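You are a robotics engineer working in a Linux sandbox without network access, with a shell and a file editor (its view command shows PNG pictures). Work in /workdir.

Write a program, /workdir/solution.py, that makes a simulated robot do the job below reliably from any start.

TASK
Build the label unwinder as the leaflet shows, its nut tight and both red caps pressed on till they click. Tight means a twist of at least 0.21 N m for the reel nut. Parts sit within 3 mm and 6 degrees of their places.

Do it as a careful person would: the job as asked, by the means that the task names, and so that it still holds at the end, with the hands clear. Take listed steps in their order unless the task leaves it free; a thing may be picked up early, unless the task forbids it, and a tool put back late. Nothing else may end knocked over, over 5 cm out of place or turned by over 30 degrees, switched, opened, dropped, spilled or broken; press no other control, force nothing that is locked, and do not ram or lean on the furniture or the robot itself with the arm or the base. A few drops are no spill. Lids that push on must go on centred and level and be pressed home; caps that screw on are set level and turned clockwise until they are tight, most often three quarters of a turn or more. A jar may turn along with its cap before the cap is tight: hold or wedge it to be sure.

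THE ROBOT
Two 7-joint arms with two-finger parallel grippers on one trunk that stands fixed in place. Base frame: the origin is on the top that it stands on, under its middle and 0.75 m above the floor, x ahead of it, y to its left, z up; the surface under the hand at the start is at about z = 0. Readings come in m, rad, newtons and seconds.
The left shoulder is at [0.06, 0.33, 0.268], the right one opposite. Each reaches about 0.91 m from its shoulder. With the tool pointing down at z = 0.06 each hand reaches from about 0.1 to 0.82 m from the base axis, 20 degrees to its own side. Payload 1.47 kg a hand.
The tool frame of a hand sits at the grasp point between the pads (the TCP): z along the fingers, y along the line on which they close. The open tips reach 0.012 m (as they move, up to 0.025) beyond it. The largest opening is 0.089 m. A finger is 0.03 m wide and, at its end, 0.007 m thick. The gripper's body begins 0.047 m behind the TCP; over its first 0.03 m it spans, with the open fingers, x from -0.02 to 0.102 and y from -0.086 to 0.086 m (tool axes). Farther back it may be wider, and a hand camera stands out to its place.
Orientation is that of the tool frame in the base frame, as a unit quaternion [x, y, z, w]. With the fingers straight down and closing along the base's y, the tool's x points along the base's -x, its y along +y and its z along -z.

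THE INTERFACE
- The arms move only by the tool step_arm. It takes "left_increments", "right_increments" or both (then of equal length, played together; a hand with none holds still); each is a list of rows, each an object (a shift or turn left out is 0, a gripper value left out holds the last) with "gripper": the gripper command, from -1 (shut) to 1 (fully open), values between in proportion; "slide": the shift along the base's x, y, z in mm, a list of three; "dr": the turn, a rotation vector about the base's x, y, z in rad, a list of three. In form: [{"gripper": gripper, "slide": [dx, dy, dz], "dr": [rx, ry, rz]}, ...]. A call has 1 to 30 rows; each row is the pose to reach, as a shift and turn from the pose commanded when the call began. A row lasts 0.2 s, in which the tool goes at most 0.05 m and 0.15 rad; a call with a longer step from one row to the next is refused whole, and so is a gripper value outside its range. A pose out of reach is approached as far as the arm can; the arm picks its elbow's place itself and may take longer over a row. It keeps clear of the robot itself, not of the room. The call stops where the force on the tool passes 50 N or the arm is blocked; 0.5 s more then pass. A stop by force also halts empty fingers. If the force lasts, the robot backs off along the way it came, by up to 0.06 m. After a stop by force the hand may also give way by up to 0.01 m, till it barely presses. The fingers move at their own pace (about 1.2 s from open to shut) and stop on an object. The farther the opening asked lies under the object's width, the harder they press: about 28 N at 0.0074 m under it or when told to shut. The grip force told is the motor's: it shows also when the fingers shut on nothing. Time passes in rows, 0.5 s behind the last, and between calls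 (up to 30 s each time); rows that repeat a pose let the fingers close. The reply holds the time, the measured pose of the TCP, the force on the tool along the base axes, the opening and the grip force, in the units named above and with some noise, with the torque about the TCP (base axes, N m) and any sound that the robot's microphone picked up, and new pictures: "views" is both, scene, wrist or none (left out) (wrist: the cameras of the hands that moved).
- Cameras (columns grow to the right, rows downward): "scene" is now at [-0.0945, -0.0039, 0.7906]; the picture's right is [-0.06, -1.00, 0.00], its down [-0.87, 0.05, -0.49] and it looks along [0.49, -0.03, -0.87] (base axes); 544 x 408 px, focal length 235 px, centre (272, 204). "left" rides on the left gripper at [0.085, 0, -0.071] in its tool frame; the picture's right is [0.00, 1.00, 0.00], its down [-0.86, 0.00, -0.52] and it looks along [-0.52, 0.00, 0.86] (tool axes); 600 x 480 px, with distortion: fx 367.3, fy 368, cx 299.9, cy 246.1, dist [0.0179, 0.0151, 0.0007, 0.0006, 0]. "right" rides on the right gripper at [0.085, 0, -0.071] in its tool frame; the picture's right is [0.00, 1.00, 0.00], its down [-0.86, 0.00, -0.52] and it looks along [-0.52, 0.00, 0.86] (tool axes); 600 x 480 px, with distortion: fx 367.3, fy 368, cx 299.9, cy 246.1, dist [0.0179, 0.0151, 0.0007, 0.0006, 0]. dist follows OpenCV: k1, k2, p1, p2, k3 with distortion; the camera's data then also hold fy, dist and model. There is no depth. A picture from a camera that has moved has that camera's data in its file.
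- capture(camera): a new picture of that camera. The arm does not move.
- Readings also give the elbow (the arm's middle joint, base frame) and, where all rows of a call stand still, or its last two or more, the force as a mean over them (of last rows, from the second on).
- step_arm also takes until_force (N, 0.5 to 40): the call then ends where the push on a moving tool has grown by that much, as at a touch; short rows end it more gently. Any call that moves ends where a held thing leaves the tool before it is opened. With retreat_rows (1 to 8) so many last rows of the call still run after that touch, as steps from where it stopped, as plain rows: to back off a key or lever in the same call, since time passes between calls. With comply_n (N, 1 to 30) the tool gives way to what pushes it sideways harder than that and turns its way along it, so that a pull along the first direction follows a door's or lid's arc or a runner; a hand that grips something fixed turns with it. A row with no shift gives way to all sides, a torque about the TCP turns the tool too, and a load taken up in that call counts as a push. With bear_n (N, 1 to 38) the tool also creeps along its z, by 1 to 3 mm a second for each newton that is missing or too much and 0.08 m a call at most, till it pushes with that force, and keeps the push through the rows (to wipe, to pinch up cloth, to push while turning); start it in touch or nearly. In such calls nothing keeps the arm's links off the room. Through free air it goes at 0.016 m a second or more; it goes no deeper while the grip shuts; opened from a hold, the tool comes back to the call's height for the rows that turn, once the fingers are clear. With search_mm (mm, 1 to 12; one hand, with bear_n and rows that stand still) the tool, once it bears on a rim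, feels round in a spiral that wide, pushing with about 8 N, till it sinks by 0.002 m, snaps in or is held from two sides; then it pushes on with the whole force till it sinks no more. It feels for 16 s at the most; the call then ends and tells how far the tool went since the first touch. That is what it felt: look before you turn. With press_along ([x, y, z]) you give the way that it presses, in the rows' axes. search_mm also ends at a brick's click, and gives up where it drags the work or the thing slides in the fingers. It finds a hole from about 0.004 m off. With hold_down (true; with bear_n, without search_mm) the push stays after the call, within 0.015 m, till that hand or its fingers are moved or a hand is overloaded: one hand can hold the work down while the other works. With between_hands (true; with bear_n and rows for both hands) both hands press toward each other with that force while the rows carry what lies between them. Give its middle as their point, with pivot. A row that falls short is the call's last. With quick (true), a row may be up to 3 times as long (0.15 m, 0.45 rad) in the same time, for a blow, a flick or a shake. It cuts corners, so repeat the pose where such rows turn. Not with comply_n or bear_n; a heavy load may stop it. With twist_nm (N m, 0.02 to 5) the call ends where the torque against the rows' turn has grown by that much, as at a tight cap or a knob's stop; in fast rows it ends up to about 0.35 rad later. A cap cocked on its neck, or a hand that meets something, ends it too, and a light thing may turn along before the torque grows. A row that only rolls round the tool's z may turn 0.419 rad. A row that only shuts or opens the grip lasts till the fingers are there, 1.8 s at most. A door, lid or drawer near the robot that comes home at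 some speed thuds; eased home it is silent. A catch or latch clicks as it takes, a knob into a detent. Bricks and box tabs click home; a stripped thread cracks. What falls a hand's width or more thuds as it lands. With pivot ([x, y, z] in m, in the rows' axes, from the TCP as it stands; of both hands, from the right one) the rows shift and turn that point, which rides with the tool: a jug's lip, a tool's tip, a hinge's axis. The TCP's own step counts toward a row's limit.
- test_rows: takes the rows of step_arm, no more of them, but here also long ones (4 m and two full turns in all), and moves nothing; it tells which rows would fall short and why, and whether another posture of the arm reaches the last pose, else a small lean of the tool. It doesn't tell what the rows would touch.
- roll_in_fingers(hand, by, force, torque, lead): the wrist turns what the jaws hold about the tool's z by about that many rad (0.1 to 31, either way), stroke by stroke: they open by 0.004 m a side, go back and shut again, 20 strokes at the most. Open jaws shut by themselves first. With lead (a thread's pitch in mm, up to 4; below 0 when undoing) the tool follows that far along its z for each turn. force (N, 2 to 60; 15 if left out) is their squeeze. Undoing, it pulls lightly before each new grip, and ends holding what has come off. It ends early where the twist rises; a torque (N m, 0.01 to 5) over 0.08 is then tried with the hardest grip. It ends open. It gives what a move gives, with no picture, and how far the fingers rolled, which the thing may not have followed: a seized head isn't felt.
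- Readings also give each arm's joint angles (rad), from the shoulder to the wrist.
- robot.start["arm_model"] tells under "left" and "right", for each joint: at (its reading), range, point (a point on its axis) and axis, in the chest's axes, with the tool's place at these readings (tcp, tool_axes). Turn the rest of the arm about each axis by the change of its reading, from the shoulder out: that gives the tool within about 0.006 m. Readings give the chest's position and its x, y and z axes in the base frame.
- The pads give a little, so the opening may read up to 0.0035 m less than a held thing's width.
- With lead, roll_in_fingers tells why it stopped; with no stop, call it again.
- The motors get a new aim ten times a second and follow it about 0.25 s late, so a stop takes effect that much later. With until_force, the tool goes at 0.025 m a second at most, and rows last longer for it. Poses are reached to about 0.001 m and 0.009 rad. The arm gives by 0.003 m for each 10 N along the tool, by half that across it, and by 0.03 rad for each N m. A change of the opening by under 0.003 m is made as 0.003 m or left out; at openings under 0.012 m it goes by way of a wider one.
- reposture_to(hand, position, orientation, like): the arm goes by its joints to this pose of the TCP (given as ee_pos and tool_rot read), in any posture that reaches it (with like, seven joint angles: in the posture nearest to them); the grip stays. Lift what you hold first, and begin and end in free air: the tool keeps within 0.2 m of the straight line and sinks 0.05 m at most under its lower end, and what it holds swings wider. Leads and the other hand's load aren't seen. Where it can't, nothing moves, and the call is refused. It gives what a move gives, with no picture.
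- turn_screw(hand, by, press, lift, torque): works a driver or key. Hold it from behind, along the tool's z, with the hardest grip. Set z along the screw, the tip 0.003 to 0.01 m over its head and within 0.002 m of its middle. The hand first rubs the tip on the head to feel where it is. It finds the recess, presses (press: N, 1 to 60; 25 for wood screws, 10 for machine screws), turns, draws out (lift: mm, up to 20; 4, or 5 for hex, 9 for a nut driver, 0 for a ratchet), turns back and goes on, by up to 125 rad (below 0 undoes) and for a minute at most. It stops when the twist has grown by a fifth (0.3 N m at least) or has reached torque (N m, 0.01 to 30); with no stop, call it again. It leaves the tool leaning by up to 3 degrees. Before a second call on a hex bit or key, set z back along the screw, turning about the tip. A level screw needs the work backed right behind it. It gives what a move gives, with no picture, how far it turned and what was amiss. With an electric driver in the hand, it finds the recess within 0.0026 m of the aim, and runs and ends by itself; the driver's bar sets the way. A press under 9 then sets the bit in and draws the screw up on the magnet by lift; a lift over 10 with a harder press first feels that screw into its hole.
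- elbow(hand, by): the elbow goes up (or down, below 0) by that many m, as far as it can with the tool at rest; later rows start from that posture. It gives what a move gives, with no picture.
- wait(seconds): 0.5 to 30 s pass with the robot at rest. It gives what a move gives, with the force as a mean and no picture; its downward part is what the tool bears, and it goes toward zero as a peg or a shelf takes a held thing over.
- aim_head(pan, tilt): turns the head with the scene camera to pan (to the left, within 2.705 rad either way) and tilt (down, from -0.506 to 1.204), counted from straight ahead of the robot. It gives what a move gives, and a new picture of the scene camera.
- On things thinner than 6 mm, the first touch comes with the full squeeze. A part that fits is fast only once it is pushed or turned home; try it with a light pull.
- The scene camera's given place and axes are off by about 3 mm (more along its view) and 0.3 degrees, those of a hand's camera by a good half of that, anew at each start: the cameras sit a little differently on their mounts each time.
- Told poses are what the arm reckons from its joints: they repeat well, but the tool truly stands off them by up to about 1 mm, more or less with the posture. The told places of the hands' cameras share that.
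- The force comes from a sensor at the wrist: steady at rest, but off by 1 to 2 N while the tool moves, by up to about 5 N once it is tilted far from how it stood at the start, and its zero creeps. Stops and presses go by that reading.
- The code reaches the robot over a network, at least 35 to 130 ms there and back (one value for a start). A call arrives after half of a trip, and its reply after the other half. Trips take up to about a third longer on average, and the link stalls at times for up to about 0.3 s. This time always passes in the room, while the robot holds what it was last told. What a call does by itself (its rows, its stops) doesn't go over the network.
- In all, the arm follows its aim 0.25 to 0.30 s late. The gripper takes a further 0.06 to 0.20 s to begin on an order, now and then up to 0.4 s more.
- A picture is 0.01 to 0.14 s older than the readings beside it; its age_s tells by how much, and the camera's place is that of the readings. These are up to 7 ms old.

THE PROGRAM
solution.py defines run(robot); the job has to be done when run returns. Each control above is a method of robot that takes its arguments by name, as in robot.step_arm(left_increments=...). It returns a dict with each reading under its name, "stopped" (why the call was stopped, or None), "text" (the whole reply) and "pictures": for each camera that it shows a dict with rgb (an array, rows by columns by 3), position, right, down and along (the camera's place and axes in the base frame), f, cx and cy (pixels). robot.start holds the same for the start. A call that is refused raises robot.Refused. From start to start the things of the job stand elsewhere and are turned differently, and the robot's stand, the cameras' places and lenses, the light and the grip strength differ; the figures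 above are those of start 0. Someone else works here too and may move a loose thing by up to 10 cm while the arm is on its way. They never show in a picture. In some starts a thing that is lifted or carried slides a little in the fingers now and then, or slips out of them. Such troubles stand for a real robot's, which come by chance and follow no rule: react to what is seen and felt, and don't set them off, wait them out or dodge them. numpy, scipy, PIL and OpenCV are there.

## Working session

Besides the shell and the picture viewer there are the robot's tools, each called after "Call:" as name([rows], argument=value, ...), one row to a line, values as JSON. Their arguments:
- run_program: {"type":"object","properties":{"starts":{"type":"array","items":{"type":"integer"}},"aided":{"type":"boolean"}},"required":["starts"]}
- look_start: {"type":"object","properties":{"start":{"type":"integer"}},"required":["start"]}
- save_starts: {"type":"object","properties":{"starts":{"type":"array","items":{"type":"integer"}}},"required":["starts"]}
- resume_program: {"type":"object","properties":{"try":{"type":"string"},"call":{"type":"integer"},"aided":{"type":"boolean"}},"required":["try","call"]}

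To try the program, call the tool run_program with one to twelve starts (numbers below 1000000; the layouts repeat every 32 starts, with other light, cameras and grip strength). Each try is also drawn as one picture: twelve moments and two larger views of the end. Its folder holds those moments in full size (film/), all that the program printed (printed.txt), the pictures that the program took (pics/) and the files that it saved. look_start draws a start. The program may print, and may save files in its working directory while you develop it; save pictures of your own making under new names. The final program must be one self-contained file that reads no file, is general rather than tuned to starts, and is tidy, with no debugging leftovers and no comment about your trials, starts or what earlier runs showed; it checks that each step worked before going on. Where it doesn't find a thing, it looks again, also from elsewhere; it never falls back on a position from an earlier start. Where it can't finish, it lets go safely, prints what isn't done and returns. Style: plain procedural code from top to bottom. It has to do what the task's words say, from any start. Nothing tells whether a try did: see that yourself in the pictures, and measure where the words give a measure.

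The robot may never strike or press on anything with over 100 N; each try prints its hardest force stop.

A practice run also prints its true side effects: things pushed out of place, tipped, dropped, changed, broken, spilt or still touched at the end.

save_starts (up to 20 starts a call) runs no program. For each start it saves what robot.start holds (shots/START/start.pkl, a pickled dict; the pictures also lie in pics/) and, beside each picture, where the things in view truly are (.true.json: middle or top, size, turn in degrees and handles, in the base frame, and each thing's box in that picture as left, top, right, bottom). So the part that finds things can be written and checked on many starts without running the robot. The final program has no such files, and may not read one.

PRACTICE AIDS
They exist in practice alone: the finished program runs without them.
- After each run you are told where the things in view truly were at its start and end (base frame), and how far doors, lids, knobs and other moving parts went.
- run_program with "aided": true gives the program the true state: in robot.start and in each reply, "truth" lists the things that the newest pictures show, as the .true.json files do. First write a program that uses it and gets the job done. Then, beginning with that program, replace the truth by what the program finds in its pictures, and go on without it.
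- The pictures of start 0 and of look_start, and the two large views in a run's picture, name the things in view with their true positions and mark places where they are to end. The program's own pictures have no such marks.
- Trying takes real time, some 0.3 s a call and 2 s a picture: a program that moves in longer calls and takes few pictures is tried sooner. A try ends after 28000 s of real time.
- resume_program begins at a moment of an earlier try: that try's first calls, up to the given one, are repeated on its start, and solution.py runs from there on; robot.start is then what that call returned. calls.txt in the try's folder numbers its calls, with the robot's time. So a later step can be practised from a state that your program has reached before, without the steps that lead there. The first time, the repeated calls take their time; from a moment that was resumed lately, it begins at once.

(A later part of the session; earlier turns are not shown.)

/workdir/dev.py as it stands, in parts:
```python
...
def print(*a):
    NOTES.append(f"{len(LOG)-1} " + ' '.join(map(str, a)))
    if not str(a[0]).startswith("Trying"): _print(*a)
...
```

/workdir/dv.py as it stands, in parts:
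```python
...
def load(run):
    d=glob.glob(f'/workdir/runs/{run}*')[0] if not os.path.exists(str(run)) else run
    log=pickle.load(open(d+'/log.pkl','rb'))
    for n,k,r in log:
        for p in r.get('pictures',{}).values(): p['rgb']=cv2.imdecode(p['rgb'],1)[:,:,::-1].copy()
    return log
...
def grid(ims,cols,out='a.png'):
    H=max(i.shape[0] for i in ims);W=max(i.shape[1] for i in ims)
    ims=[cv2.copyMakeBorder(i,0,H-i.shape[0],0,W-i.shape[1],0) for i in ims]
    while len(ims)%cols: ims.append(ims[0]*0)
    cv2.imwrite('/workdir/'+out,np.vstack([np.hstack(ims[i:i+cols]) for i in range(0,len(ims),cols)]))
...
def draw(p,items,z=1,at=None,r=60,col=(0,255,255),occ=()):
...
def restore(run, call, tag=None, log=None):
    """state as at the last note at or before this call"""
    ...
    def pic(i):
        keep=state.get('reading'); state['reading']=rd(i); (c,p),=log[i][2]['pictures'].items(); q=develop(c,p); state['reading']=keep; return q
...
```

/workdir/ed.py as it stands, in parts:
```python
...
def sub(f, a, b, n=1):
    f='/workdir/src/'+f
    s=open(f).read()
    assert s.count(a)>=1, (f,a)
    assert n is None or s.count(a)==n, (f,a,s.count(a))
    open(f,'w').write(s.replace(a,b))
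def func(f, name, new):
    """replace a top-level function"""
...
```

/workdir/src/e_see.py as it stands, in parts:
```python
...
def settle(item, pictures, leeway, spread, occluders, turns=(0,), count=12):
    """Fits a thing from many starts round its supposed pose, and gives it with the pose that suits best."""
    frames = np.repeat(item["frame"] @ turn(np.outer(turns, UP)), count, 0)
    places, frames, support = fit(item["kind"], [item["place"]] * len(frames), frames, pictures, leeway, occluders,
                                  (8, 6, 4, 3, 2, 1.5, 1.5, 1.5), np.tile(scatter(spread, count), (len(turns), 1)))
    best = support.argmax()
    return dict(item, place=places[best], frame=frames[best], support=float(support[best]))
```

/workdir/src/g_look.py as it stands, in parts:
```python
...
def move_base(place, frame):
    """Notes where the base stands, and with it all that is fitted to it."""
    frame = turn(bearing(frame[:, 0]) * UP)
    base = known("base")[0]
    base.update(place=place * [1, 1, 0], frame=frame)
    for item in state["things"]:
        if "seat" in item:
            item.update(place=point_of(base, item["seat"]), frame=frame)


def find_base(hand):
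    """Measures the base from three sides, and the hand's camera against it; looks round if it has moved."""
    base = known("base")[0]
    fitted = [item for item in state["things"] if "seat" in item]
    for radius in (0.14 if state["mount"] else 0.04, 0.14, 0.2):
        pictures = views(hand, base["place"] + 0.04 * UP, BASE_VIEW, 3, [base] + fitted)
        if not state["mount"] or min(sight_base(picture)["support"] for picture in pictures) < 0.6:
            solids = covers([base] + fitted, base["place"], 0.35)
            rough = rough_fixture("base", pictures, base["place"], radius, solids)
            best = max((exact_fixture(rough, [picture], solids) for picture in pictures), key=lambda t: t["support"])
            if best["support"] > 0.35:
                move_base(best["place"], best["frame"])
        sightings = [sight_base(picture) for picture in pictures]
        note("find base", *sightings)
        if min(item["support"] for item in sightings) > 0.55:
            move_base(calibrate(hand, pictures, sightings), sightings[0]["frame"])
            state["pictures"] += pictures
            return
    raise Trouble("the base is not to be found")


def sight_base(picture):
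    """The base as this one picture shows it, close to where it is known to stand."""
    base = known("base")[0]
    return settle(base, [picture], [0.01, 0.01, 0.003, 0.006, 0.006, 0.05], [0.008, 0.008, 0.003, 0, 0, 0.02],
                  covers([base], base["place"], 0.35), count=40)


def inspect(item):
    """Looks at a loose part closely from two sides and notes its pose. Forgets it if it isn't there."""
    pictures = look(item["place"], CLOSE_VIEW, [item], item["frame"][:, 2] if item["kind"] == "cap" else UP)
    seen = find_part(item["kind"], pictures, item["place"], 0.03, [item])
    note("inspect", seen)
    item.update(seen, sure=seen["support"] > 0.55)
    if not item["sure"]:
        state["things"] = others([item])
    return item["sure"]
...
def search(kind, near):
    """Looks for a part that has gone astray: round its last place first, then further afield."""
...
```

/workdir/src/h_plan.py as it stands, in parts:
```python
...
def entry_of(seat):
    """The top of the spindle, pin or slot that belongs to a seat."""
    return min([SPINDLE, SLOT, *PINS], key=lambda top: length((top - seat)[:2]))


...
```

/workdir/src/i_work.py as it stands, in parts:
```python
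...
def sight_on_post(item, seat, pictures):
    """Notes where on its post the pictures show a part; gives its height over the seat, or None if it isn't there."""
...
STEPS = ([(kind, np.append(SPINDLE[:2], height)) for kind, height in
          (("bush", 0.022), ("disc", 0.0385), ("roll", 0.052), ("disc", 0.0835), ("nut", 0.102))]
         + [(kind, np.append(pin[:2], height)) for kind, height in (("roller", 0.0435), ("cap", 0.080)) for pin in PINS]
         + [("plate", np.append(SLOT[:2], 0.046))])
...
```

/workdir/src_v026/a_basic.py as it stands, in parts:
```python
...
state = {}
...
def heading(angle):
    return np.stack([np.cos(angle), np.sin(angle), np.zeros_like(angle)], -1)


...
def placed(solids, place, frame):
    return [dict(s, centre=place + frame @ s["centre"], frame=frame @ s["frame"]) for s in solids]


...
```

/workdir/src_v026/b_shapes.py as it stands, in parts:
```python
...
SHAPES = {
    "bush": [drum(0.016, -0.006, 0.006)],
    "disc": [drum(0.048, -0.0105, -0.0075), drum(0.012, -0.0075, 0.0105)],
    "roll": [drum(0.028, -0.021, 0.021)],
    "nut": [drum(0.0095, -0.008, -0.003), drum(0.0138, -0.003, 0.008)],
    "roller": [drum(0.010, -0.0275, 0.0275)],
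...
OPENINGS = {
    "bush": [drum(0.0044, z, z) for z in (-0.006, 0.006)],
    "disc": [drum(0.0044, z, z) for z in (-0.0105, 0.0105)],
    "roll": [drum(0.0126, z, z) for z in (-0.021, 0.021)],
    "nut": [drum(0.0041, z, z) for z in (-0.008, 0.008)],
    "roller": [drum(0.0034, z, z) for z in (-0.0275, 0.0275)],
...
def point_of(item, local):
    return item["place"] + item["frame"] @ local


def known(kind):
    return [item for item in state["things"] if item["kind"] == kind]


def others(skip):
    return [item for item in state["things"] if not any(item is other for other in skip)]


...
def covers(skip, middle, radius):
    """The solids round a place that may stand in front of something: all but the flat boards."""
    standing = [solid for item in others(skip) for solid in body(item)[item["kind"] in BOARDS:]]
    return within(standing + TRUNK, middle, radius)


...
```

View /workdir/a.png

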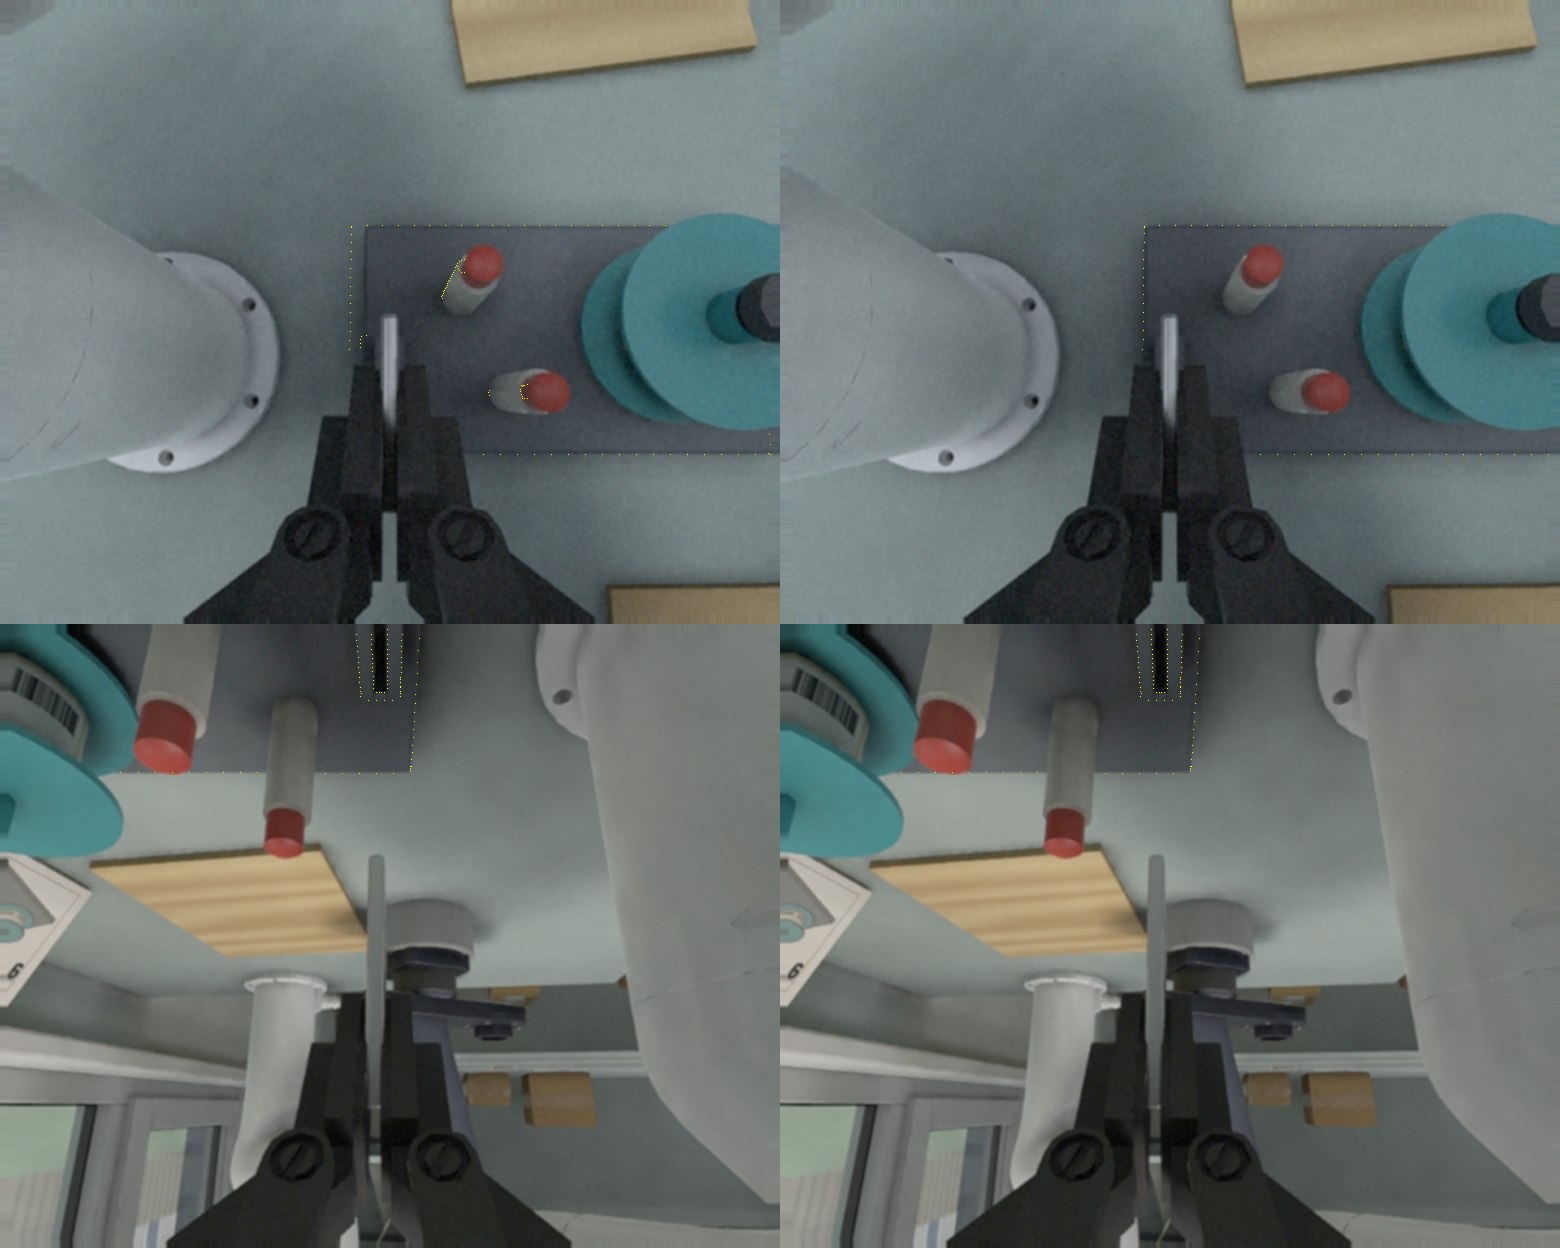

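```bash
cd /workdir && python3 - <<'E'
import glob,re,numpy as np
for f in sorted(glob.glob('runs/02[1578]*/notes.txt')):
    out=[]
    for l in open(f):
        m=re.match(r'(\d+) load (\w+) s=([\d.]+) d=\[(.*?)\] rot=\[(.*?)\]',l)
        if m:
            d=np.array(m[4].split(),float); r=np.array(m[5].split(),float)
            if np.abs(d).max()>2.8 or abs(r[1])>4: out.append(f"{m[1]} {m[2]} {m[3]} {d.tolist()} {r[1]}")
    if out: print(f[5:17],' | '.join(out))
E
```

```text
021_start101 259 plate 0.66 [6.2, 0.5, -5.3] -9.1
021_start122 367 plate 0.59 [4.3, -0.6, 0.2] 0.0
025_start139 56 disc 0.70 [-0.1, -0.1, 7.1] -0.7
025_start141 71 roll 0.76 [1.1, 0.4, 4.5] 0.5 | 88 roll 0.66 [0.0, -0.4, 6.3] -0.0
027_start150 450 plate 0.73 [-1.9, 0.2, 2.3] 18.2
027_start151 356 plate 0.70 [3.8, 0.7, -1.4] 6.1
027_start153 141 disc 0.66 [-0.2, 0.0, 3.1] -0.4 | 460 plate 0.81 [2.0, 0.1, -0.4] 4.2
027_start158 172 roll 0.70 [0.7, -0.2, 3.7] 0.5
027_start172 189 roller 0.34 [-3.0, -0.3, -1.0] 0.8
```

```bash
cd /workdir && export OMP_NUM_THREADS=1 OPENBLAS_NUM_THREADS=1 && cp -r src src_v028 && python3 - <<'E'
from ed import *
func('g_look.py','sight_base','''
def sight_base(picture):
    """The base as this one picture shows it, close to where it is known to stand.

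    The fitted parts help to find it; as they have some play, its own edges have the last word."""
    base, kind = known("base")[0], f"base with {len(fitted())} parts"
    parts = [solid for item in fitted() for solid in placed(SHAPES[item["kind"]], item["seat"], np.eye(3))]
    SHAPES[kind], OPENINGS[kind] = SHAPES["base"] + parts, OPENINGS["base"]
    solids = covers([base] + fitted(), base["place"], 0.35)
    whole = settle(dict(base, kind=kind), [picture], [0.01, 0.01, 0.003, 0.006, 0.006, 0.05],
                   [0.008, 0.008, 0.003, 0, 0, 0.02], solids, count=30)
    alone = settle(dict(whole, kind="base"), [picture], [0.001, 0.001, 0.001, 0.003, 0.003, 0.01],
                   [0.0005, 0.0005, 0.0005, 0, 0, 0], solids + placed(parts, whole["place"], whole["frame"]), count=4)
    return dict(alone, support=whole["support"], whole=whole)
''')
sub('b_shapes.py','''def others(skip):''','''def fitted():
    return [item for item in state["things"] if "seat" in item]


def others(skip):''')
sub('g_look.py','''    for item in state["things"]:
        if "seat" in item:
            item.update(place=point_of(base, item["seat"]), frame=frame)''','''    for item in fitted():
        item.update(place=point_of(base, item["seat"]), frame=frame)''')
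sub('g_look.py','''    fitted = [item for item in state["things"] if "seat" in item]
    for radius''','''    for radius''')
sub('g_look.py','BASE_VIEW, 3, [base] + fitted)','BASE_VIEW, 3, [base] + fitted())')
sub('g_look.py','covers([base] + fitted, base','covers([base] + fitted(), base')
E
cat > x5.py <<'E'
from dv import *
import time,re
def old(picture):
    base = known("base")[0]
    return settle(base, [picture], [0.01, 0.01, 0.003, 0.006, 0.006, 0.05], [0.008, 0.008, 0.003, 0, 0, 0.02], covers([base], base["place"], 0.35), count=40)
res=[]
for d in sorted(glob.glob('runs/028_start*/log.pkl'))[int(sys.argv[1])::2]:
    run=d.split('/')[1]; log=load(run); N=open(f'runs/{run}/notes.txt').read().split('\n')
    for i,l in enumerate(N):
        if ' base base' not in l: continue
        call=int(l.split()[0]); _,pic=restore(run,call,'base',log); p=pic(call); base=known('base')[0]
        kind,seat=STEPS[len(fitted())]; e=entry_of(seat)
        ev=[]
        for m in N[i+1:]:
            if m.split()[1] not in('left','search'): break
            ev.append(m)
        fin=np.array(re.search(r'\[(.*?)\]',ev[-1])[1].split(),float)
        t=time.time(); a=old(p); t1=time.time(); b=sight_base(p); t2=time.time(); w=b['whole']; F=p['tool'][1]
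        keep=base['place'].copy(); move_base(keep+.05*heading(np.random.rand()*6.3),base['frame']); f=sight_base(p); fo=old(p)
        print(run[4:],call,kind,f"s {a['support']:.2f} {b['support']:.2f} false {fo['support']:.2f} {f['support']:.2f}",'new',((point_of(b,e)-point_of(a,e))@F*1000).round(1),'whole',((point_of(w,e)-point_of(a,e))@F*1000).round(1),'touch',fin[:2],len(ev),f"{t1-t:.1f} {t2-t1:.1f}",flush=True)
E
(timeout 570 python3 x5.py 0 > o1.txt 2>&1 &  timeout 570 python3 x5.py 1 > o2.txt 2>&1; wait); cat o1.txt o2.txt | cut -c6-
```

```text
back (most recent call last):
e "/workdir/x5.py", line 11, in <module>
all=int(l.split()[0]); _,pic=restore(run,call,'base',log); p=pic(call); base=known('base')[0]
                             ~~~~~~~^^^^^^^^^^^^^^^^^^^^^
e "/workdir/dv.py", line 64, in restore
tate.clear(); state['shunned']=dict(left=[],right=[]); state.update(pickle.loads(S[-1][2]))
                                                                                 ~^^^^
Error: list index out of range
back (most recent call last):
e "/workdir/x5.py", line 11, in <module>
all=int(l.split()[0]); _,pic=restore(run,call,'base',log); p=pic(call); base=known('base')[0]
                             ~~~~~~~^^^^^^^^^^^^^^^^^^^^^
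e "/workdir/dv.py", line 64, in restore
tate.clear(); state['shunned']=dict(left=[],right=[]); state.update(pickle.loads(S[-1][2]))
                                                                                 ~^^^^
Error: list index out of range
```

```bash
cd /workdir && export OMP_NUM_THREADS=1 OPENBLAS_NUM_THREADS=1 && sed -i "s/if ' base base' not in l: continue/if ' base base s=' not in l: continue/" x5.py && (timeout 570 python3 x5.py 0 > o1.txt 2>&1 &  timeout 570 python3 x5.py 1 > o2.txt 2>&1; wait); cat o1.txt o2.txt | cut -c6- | sed 's/  */ /g; s/\[ /[/g'
```

```text
192 51 bush s 0.83 0.83 false 0.11 0.11 new [-0. 0. 0.] whole [0. 0. 0.] touch [-0.5 0.2] 2 0.8 0.7
192 71 disc s 0.82 0.81 false 0.10 0.09 new [-0. 0. -0.] whole [0.1 -0.1 -0.1] touch [0.1 0. ] 1 0.6 0.6
192 90 roll s 0.83 0.81 false 0.22 0.23 new [0.1 0. 0. ] whole [0.3 -0.1 -0. ] touch [-0.3 -0.3] 1 0.8 1.0
192 109 disc s 0.82 0.80 false 0.26 0.22 new [-0. -0. -0.] whole [-0.1 -0.1 -0.1] touch [-0.1 0.4] 2 0.6 0.8
192 128 nut s 0.80 0.79 false 0.22 0.20 new [-0.2 0. 0. ] whole [-0.3 -0.1 -0.1] touch [-0.9 -0.2] 2 0.7 1.1
192 160 roller s 0.81 0.78 false 0.12 0.10 new [-0.1 0. -0. ] whole [-0.2 -0.1 -0.4] touch [-0.6 0.3] 1 0.8 1.4
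192 203 roller s 0.81 0.80 false 0.16 0.12 new [-0.2 -0.1 -0. ] whole [-0.3 -0.2 -0.3] touch [0. 0.1] 2 0.7 1.4
192 223 cap s 0.87 0.84 false 0.11 0.13 new [0. 0. -0.] whole [0.1 0. -0.2] touch [-0.2 0. ] 2 0.8 1.7
192 248 cap s 0.74 0.77 false 0.19 0.13 new [-0.6 -0.3 0. ] whole [-0.7 -0.4 -0.3] touch [-1.9 -0.4] 4 0.7 1.7
192 275 plate s 0.94 0.82 false 0.20 0.13 new [0.2 0. -0.6] whole [0. 0.1 -1. ] touch [0.5 0.9] 8 0.7 1.9
195 64 bush s 0.82 0.81 false 0.24 0.24 new [-0. -0. 0.] whole [0. -0. 0.] touch [-0.8 0.3] 2 0.7 0.6
195 84 disc s 0.80 0.79 false 0.18 0.16 new [0. -0. 0.] whole [0.1 -0.1 -0.1] touch [-0.7 1.2] 4 0.6 0.7
195 111 roll s 0.83 0.81 false 0.12 0.12 new [-0. -0. -0.] whole [-0. -0.1 -0. ] touch [0.1 0.2] 1 0.8 0.9
195 130 disc s 0.79 0.80 false 0.14 0.13 new [-0. -0. -0.] whole [0.2 -0.1 -0.2] touch [-0. -0.1] 2 0.7 0.8
195 149 nut s 0.80 0.77 false 0.20 0.20 new [-0.1 0. -0. ] whole [-0.1 -0. -0. ] touch [-0.7 0.2] 2 0.7 1.1
195 174 roller s 0.72 0.71 false 0.17 0.15 new [-0.1 0.1 -0.1] whole [-0.1 0. -0.5] touch [-0.2 0.6] 1 0.8 1.3
195 198 roller s 0.83 0.79 false 0.16 0.17 new [-0.1 0. -0. ] whole [-0. 0. -0.2] touch [0.2 -0.3] 2 0.7 1.5
195 219 cap s 0.56 0.67 false 0.20 0.14 new [-0.7 0.1 0.4] whole [-0.3 0. -0.1] touch [-0.8 0.3] 2 0.5 1.4
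195 259 cap s 0.80 0.75 false 0.22 0.17 new [-0.1 0.1 -0.3] whole [-0.1 0.2 -0.7] touch [-1.1 0.1] 4 0.7 1.6
195 286 plate s 0.82 0.76 false 0.16 0.18 new [0.2 0. -0.9] whole [0.3 0.1 -1.1] touch [-0.5 -0.1] 4 0.6 1.7
204 38 bush s 0.76 0.76 false 0.10 0.10 new [0. -0. -0.] whole [0. 0. 0.] touch [-1.1 0.1] 2 0.8 0.8
204 59 disc s 0.78 0.78 false 0.26 0.24 new [-0. 0. 0.1] whole [0.1 -0. 0.2] touch [0.7 0.2] 1 0.7 0.8
204 78 roll s 0.73 0.74 false 0.18 0.17 new [0. -0. -0.] whole [-0. 0.1 -0.2] touch [-0.1 -0.3] 1 0.9 1.0
204 97 disc s 0.77 0.74 false 0.10 0.12 new [-0. 0. 0.1] whole [-0.5 -0.1 0.2] touch [-0.4 -0.6] 1 0.6 0.8
204 126 nut s 0.78 0.78 false 0.33 0.21 new [0.1 0. -0.1] whole [0.3 -0.1 0. ] touch [-0.3 0.1] 1 0.8 1.2
204 171 roller s 0.77 0.74 false 0.16 0.14 new [-0. 0. -0.1] whole [-0. -0.1 -0.3] touch [0. 0.3] 1 0.8 1.4
204 209 roller s 0.75 0.74 false 0.16 0.14 new [-0.3 -0. 0. ] whole [-0.4 -0. -0.1] touch [0.1 -0.1] 2 0.7 1.4
204 237 cap s 0.79 0.75 false 0.16 0.11 new [0.1 0. -0.2] whole [0.2 0.2 -0.3] touch [-0.9 0.5] 2 0.7 1.5
204 305 cap s 0.73 0.71 false 0.11 0.12 new [0.1 -0. -0. ] whole [-0.2 -0.1 -0.2] touch [-0.3 0.2] 2 0.7 1.6
204 331 plate s 0.88 0.78 false 0.19 0.19 new [0.1 0. -0.4] whole [-0.2 -0. -0.8] touch [-0.2 0.2] 1 0.6 1.7
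210 35 bush s 0.73 0.73 false 0.13 0.10 new [-0.2 0.1 -0. ] whole [0. 0. 0.] touch [-0.6 0.4] 5 0.7 0.7
210 57 disc s 0.73 0.69 false 0.21 0.20 new [0. 0. -0.] whole [-0.1 -0.2 -0.1] touch [-0.3 -0.4] 2 0.4 0.5
210 79 roll s 0.75 0.74 false 0.12 0.10 new [0. 0. -0.] whole [0.2 -0.2 -0.3] touch [0.9 -0.2] 1 0.7 0.8
210 98 disc s 0.76 0.78 false 0.19 0.14 new [-0. -0. -0.1] whole [-0.2 -0.4 -0.3] touch [-0. -0.] 4 0.5 0.7
210 139 nut s 0.72 0.70 false 0.17 0.13 new [-0.1 -0. -0. ] whole [-0.6 0. -0.1] touch [-0.6 -0.2] 2 0.8 1.2
210 175 roller s 0.80 0.75 false 0.16 0.13 new [-0. 0.1 -0.1] whole [0.1 -0.1 -0.5] touch [0.4 0.4] 4 0.8 1.4
210 222 roller s 0.79 0.71 false 0.09 0.09 new [0. -0.1 -0.1] whole [-0. -0.2 -0.4] touch [-0.1 -0.3] 1 0.8 1.6
210 269 cap s 0.70 0.67 false 0.12 0.11 new [0. 0.2 -0.3] whole [0. 0.3 -0.6] touch [-2.1 0.3] 4 0.7 1.6
210 323 cap s 0.76 0.69 false 0.19 0.11 new [-0. -0. -0.2] whole [-0. -0. -0.6] touch [-0.9 0.5] 1 0.7 1.8
210 351 plate s 0.75 0.71 false 0.32 0.21 new [-0.2 -0. 0.9] whole [-0.4 0.2 1.3] touch [10.2 0. ] 4 0.5 1.8
213 71 bush s 0.75 0.75 false 0.18 0.18 new [-0. 0. 0.] whole [0. 0. 0.] touch [-0.2 -0.1] 2 0.8 0.7
213 93 disc s 0.74 0.75 false 0.14 0.12 new [0. -0. -0.1] whole [0.1 0.1 -0.3] touch [-0.2 -0.1] 1 0.7 0.7
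213 113 roll s 0.74 0.74 false 0.24 0.18 new [-0. -0. -0.] whole [-0.3 -0.1 -0.1] touch [-0.3 -0.3] 1 0.8 0.9
213 152 disc s 0.72 0.76 false 0.17 0.12 new [0.1 -0.1 -0.1] whole [-0. -0.3 -0.1] touch [0. 0.6] 4 0.6 0.8
213 177 nut s 0.74 0.72 false 0.21 0.16 new [-0.1 -0. 0.1] whole [0. -0.3 -0.2] touch [-2.4 -0.1] 4 0.8 1.1
213 204 roller s 0.74 0.69 false 0.18 0.16 new [-0.1 0. -0. ] whole [-0.1 -0.1 -0.4] touch [0.3 0.6] 1 0.8 1.3
213 229 roller s 0.72 0.67 false 0.13 0.11 new [-0.2 0. -0. ] whole [-0.1 -0. -0.4] touch [-0.2 0.7] 4 0.7 1.4
213 255 cap s 0.73 0.66 false 0.15 0.12 new [0. 0.1 -0.3] whole [0.1 0.4 -0.5] touch [-0.9 0.2] 3 0.7 1.5
213 284 cap s 0.81 0.69 false 0.07 0.09 new [-0. 0. -0.1] whole [0. 0.1 -0.6] touch [-0.7 0.3] 1 0.6 1.6
213 308 plate s 0.87 0.74 false 0.09 0.13 new [0.1 0. -0.3] whole [-0.3 -0.1 -0.8] touch [0.7 -1.1] 4 0.6 1.8
242 35 bush s 0.76 0.76 false 0.27 0.27 new [-0. 0. 0.] whole [0. 0. 0.] touch [-0. -0.4] 1 0.6 0.5
242 54 disc s 0.80 0.78 false 0.51 0.44 new [-0. 0. 0.1] whole [-0.1 -0.1 0.3] touch [0.3 -0.2] 1 0.5 0.5
242 74 roll s 0.79 0.77 false 0.26 0.22 new [-0. -0. 0.] whole [-0.2 0. -0.1] touch [-0. -0.1] 1 0.6 0.7
242 93 disc s 0.76 0.75 false 0.27 0.23 new [-0. -0. 0.] whole [-0.4 -0.2 -0.1] touch [0.3 -0.1] 1 0.5 0.7
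242 139 nut s 0.79 0.77 false 0.22 0.21 new [0.1 0. 0. ] whole [0.3 0.1 -0.1] touch [-0.5 0.2] 2 0.7 1.0
242 180 roller s 0.79 0.77 false 0.16 0.15 new [-0. 0. -0.] whole [-0. 0. -0.4] touch [0.3 0.3] 1 0.7 1.3
242 218 roller s 0.78 0.79 false 0.22 0.19 new [0.1 0. 0. ] whole [0.1 -0.1 -0.2] touch [0.1 0. ] 1 0.6 1.3
242 257 cap s 0.73 0.75 false 0.21 0.18 new [0. 0. -0.1] whole [-0. 0. -0.3] touch [0.1 -0.1] 2 0.6 1.4
242 309 cap s 0.85 0.79 false 0.14 0.15 new [0.1 0.1 -0. ] whole [0.2 0.2 -0.4] touch [-0.1 -0.1] 1 0.7 1.6
242 337 plate s 0.64 0.79 false 0.26 0.23 new [-0. 7.4 0.1] whole [-0. 7.8 0.1] touch [-12.6 -5.2] 4 0.5 1.7
193 29 bush s 0.79 0.79 false 0.19 0.19 new [0. 0. 0.] whole [0. 0. 0.] touch [-0.8 -0.6] 4 0.8 0.7
193 61 disc s 0.82 0.81 false 0.18 0.15 new [-0.2 0. -0. ] whole [-0. 0. -0.1] touch [0.1 0. ] 1 0.7 0.7
193 80 roll s 0.78 0.77 false 0.16 0.16 new [-0. 0. 0.] whole [0.3 -0. -0.1] touch [-0.6 -0.1] 1 0.9 1.0
193 99 disc s 0.77 0.75 false 0.18 0.17 new [0.1 -0.2 -0.3] whole [0.1 -0.7 -0.3] touch [0.2 0.6] 1 0.6 0.8
193 117 nut s 0.79 0.75 false 0.14 0.14 new [0. 0. -0.] whole [-0. 0. -0.2] touch [-0.3 0.4] 1 0.7 1.1
193 141 roller s 0.75 0.75 false 0.15 0.15 new [-0.1 -0. 0.1] whole [-0.2 -0.1 0. ] touch [0.4 -0.7] 1 0.8 1.3
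193 160 roller s 0.84 0.81 false 0.15 0.16 new [-0.1 0. 0. ] whole [-0.2 0. 0.1] touch [0.4 0.4] 1 0.7 1.4
193 185 cap s 0.82 0.78 false 0.19 0.17 new [-0. -0. 0.1] whole [-0.1 -0.2 0.2] touch [0.1 0.1] 1 0.7 1.7
193 209 cap s 0.87 0.81 false 0.20 0.18 new [-0. 0. -0.] whole [-0.2 0. -0.2] touch [-1.2 -0.1] 2 0.7 1.7
193 235 plate s 0.85 0.79 false 0.22 0.22 new [0.2 0. -0.5] whole [0.3 0. -0.7] touch [-1.8 -0.6] 8 0.6 1.9
202 28 bush s 0.80 0.80 false 0.17 0.17 new [-0. -0.1 -0. ] whole [0. 0. 0.] touch [0. -0.3] 1 0.8 0.6
202 63 disc s 0.77 0.78 false 0.18 0.16 new [0. 0. -0.1] whole [0.4 -0. -0.2] touch [-0. 0.2] 1 0.4 0.5
202 82 roll s 0.84 0.83 false 0.20 0.18 new [-0. 0. 0.] whole [-0.1 0.1 0.1] touch [0.2 -0.4] 1 0.6 0.8
202 101 disc s 0.77 0.81 false 0.21 0.28 new [0. 0. -0.1] whole [0.5 0.1 -0.2] touch [0.4 -0.5] 1 0.4 0.7
202 119 nut s 0.82 0.79 false 0.24 0.20 new [0. -0. 0.] whole [0.3 -0.1 -0. ] touch [-0.9 -0.1] 2 0.7 1.0
202 144 roller s 0.74 0.72 false 0.21 0.18 new [-0.1 -0. 0. ] whole [-0.1 -0.1 -0.2] touch [0.6 0.2] 1 0.7 1.2
202 163 roller s 0.85 0.78 false 0.22 0.20 new [-0. 0. -0.1] whole [-0. 0. -0.2] touch [0.3 -0.4] 1 0.6 1.3
202 188 cap s 0.69 0.71 false 0.29 0.21 new [1.8 1.2 -2.2] whole [2.4 1.4 -3. ] touch [1.7 1.8] 4 0.5 1.4
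202 215 cap s 0.81 0.75 false 0.15 0.18 new [-0. 0.1 -0.1] whole [-0.1 0.1 -0.4] touch [-0.4 0.3] 2 0.7 1.6
202 240 plate s 0.74 0.78 false 0.16 0.21 new [0.2 0.3 -0.9] whole [0. 0.4 -1.2] touch [-0.8 0.4] 4 0.5 1.7
209 28 bush s 0.79 0.79 false 0.19 0.19 new [0. 0. -0.] whole [0. 0. 0.] touch [-0.8 0.9] 4 0.8 0.7
209 48 disc s 0.74 0.71 false 0.18 0.17 new [-0.3 0.1 -0.2] whole [-0.6 0.5 -0.1] touch [-0.2 0.5] 4 0.6 0.6
209 88 roll s 0.74 0.74 false 0.21 0.19 new [-0.3 0.1 0. ] whole [-0.3 0.2 0.2] touch [-1.8 0.1] 4 0.8 1.0
209 111 disc s 0.75 0.67 false 0.24 0.22 new [-0.4 0.2 -0.2] whole [-1.1 0.5 -0.1] touch [0.4 -0.1] 1 0.7 0.9
209 136 nut s 0.81 0.75 false 0.20 0.19 new [-0.1 0. 0. ] whole [-0.4 0.2 -0.1] touch [0.3 0.1] 4 0.8 1.1
209 163 roller s 0.71 0.68 false 0.26 0.21 new [-0.1 -0.1 -0.1] whole [-0.1 -0.2 -0.5] touch [0. -0.8] 2 0.8 1.3
209 184 roller s 0.73 0.72 false 0.21 0.18 new [1.4 -0. -1.7] whole [1.8 -0. -2. ] touch [1.4 0.2] 3 0.6 1.3
209 214 cap s 0.68 0.69 false 0.21 0.15 new [-0.2 0.1 -0.2] whole [-0.4 0.3 -0.6] touch [-0.2 0.2] 2 0.5 1.5
209 277 cap s 0.88 0.73 false 0.26 0.18 new [-0.1 0.1 -0.1] whole [-0.1 0.2 -0.4] touch [-0.1 0.2] 1 0.7 1.6
209 301 plate s 0.69 0.69 false 0.13 0.15 new [2.7 -0. -2.9] whole [3.2 -0.1 -3.8] touch [1. -0.1] 1 0.7 1.8
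212 28 bush s 0.83 0.83 false 0.20 0.20 new [-0.1 -0. 0. ] whole [0. 0. 0.] touch [-1. 0.9] 4 0.8 0.7
212 53 disc s 0.80 0.76 false 0.25 0.28 new [0.1 0. -0.2] whole [0.2 -0.1 -0.4] touch [0.2 0.4] 1 0.5 0.5
212 72 roll s 0.82 0.82 false 0.18 0.16 new [0. 0. 0.] whole [0. 0.2 0.2] touch [0.9 -0.1] 1 0.8 1.0
212 91 disc s 0.78 0.79 false 0.21 0.18 new [-0.2 -0. 0. ] whole [-0.5 -0. -0. ] touch [0.3 -0.1] 1 0.4 0.7
212 135 nut s 0.84 0.79 false 0.31 0.23 new [-0.2 0. 0.1] whole [-0.5 -0.2 0.1] touch [-0.6 0.3] 1 0.7 1.1
212 162 roller s 0.74 0.72 false 0.21 0.19 new [-0. -0. -0.1] whole [-0. -0.1 -0.5] touch [0.4 0.1] 1 0.8 1.3
212 226 roller s 0.85 0.78 false 0.21 0.20 new [-0.1 0.1 -0. ] whole [-0.4 0.2 -0.2] touch [0. -0.2] 1 0.7 1.5
212 245 cap s 0.68 0.68 false 0.24 0.22 new [-0.3 0.2 0.2] whole [-1. 0.5 0.2] touch [-0.4 0.8] 2 0.6 1.6
212 290 cap s 0.88 0.76 false 0.25 0.21 new [0. 0.1 0. ] whole [-0.1 -0. -0.1] touch [-0. 1.] 2 0.8 1.8
212 316 plate s 0.78 0.73 false 0.25 0.22 new [0.2 0.1 -0.7] whole [-0. 0.1 -1.2] touch [-0.5 -0.5] 1 0.6 1.8
221 36 bush s 0.81 0.81 false 0.22 0.22 new [-0. 0. 0.] whole [0. 0. 0.] touch [-0.7 -0.3] 1 0.8 0.7
221 55 disc s 0.82 0.79 false 0.18 0.17 new [0. 0. -0.] whole [0.1 0.1 -0.3] touch [-0.1 -0.3] 4 0.7 0.8
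221 78 roll s 0.84 0.82 false 0.27 0.24 new [0. 0. -0.] whole [-0.1 0.1 0.1] touch [-0.7 -0.4] 1 0.7 0.9
221 115 disc s 0.80 0.77 false 0.26 0.24 new [0. 0. 0.1] whole [0.7 0.3 -0.3] touch [1. 0.3] 4 0.6 0.9
221 163 nut s 0.78 0.73 false 0.24 0.19 new [0. 0. -0.] whole [-0. 0.2 0.1] touch [-0.8 -0.1] 2 0.7 1.1
221 192 roller s 0.71 0.69 false 0.12 0.12 new [-0.1 -0. -0. ] whole [-0.1 0. -0.3] touch [-0.6 0.6] 3 0.8 1.3
221 242 roller s 0.68 0.69 false 0.16 0.13 new [0.2 -0.1 -0.1] whole [0.7 0.1 -0.2] touch [0.4 0.5] 3 0.7 1.4
221 269 cap s 0.66 0.67 false 0.11 0.13 new [0. 0. -0.1] whole [-0.2 0.1 0.1] touch [-0.9 -0.2] 2 0.7 1.6
221 295 cap s 0.78 0.73 false 0.13 0.11 new [-0.2 -0.1 -0. ] whole [-0.2 -0.1 -0.2] touch [-1.1 0. ] 2 0.7 1.6
221 320 plate s 0.84 0.75 false 0.23 0.17 new [0.1 0. -0.3] whole [-0.1 0. -0.5] touch [0.1 -0.1] 1 0.6 1.8
```

```bash
cd /workdir && export OMP_NUM_THREADS=1 OPENBLAS_NUM_THREADS=1 && sed -i 's/, support=whole\["support"\], whole=whole)/, support=whole["support"])/' src/g_look.py && cat > x6.py <<'E'
from dv import *
import dv
ims=[]
def nt(*a):
    if a[0]=='confirm': print('   ',f"s {a[1]:.2f} base {a[2]:.2f}",(a[3]*1000).round(1),end='')
dv.note=nt
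for d in sorted(glob.glob('runs/02[578]_start*/log.pkl'))[int(sys.argv[1])::2]:
    run=d.split('/')[1]; N=open(f'runs/{run}/notes.txt').read().split('\n')
    k=[i for i,l in enumerate(N) if 'plan plate' in l]
    if not k: continue
    calls=[int(l.split()[0]) for l in N[k[0]:] if ' confirm ' in l]
    if not calls: continue
    log=load(run); print(run,end='')
    for n,call in enumerate(calls[:2]):
        _,pic=restore(run,calls[0],'confirm',log); seat=STEPS[-1][1]
        if '242' in run: move_base(np.array([.259,-.2203,0]),known('base')[0]['frame'])
        P=[pic(c) for c in [c for c in range(call+1) if log[c][0]=='capture'][-1-n:]]
        it=known('plate')[0]; sight_on_post(it,seat,P)
        if n: ims+=[draw(p,[it],2.5,at=it['place'],r=90,occ=covers([it],it['place'],.2)) for p in P]
    print(flush=True)
grid(ims,4,'ab'[int(sys.argv[1])]+'.png')
E
(timeout 570 python3 x6.py 0 > o1.txt 2>&1 &  timeout 570 python3 x6.py 1 > o2.txt 2>&1; wait); cat o1.txt o2.txt
```

```text
025_start133    s 0.67 base 0.72 [ 0.   0.4 -0.4]
025_start135    s 0.77 base 0.75 [ 0.3 -0.  -2. ]
025_start142    s 0.79 base 0.78 [ 0.5  0.2 -1.4]
025_start144    s 0.85 base 0.69 [ 0.1 -0.1 -1.1]
025_start157    s 0.72 base 0.71 [-0.5  0.3 -0.6]
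027_start150    s 0.81 base 0.73 [-0.3  0.1 -0.5]
027_start152    s 0.83 base 0.68 [-0.  -0.  -0.8]    s 0.74 base 0.72 [-0.   0.3  0.2]
027_start155    s 0.93 base 0.75 [-0.3 -0.1 -1.5]
027_start172    s 0.69 base 0.74 [ 0.7 -0.3  0.9]
028_start192    s 0.85 base 0.78 [ 0.3 -0.  -0.1]
028_start195    s 0.72 base 0.70 [ 0.7  0.2 -1.8]    s 0.72 base 0.69 [ 0.2  0.2 -0.5]
028_start204    s 0.69 base 0.68 [-0.3  0.3 -0.9]
028_start210    s 0.63 base 0.67 [0.5 0.5 1.3]
028_start213    s 0.83 base 0.65 [ 0.2 -0.1 -1.3]
028_start242    s 0.61 base 0.78 [-0.2  0.4 17.6]    s 0.39 base 0.74 [-0.6  0.9 18.9]
025_start134    s 0.59 base 0.70 [ 0.7  0.3 -1.5]
025_start139    s 0.80 base 0.71 [-0.1  0.1 -0.9]
025_start141    s 0.72 base 0.69 [-0.4  0.3 -0.9]
025_start143    s 0.70 base 0.68 [ 0.9  0.1 -1. ]
025_start159    s 0.78 base 0.71 [ 0.4  0.5 -0.5]
027_start147    s 0.76 base 0.74 [-0.  -0.  -1.5]
027_start151    s 0.82 base 0.78 [ 0.4  0.2 -0.8]
027_start153    s 0.66 base 0.64 [ 0.4  0.4 -0.6]
027_start158    s 0.91 base 0.71 [-0.3 -0.1  0.6]
027_start181    s 0.77 base 0.74 [ 0.2 -0.4  2.5]    s 0.70 base 0.76 [-0.3  0.4  0.3]
028_start193    s 0.74 base 0.72 [-0.2  0.2 -1.1]
028_start202    s 0.70 base 0.72 [ 0.7  0.5 -0.8]
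028_start209    s 0.78 base 0.58 [-0.6 -0.3 -0.9]
028_start212    s 0.63 base 0.70 [ 0.4 -0.3 17.5]    s 0.62 base 0.70 [0.6 0.2 0.4]
028_start221    s 0.71 base 0.69 [ 0.4 -0.1 -0.4]
```

```bash
cd /workdir && python3 -c "
import cv2,numpy as np
cv2.imwrite('a.png',cv2.resize(np.vstack([cv2.imread('a.png'),cv2.imread('b.png')]),None,fx=.85,fy=.85,interpolation=cv2.INTER_AREA))"
```

```text
(no output)
```

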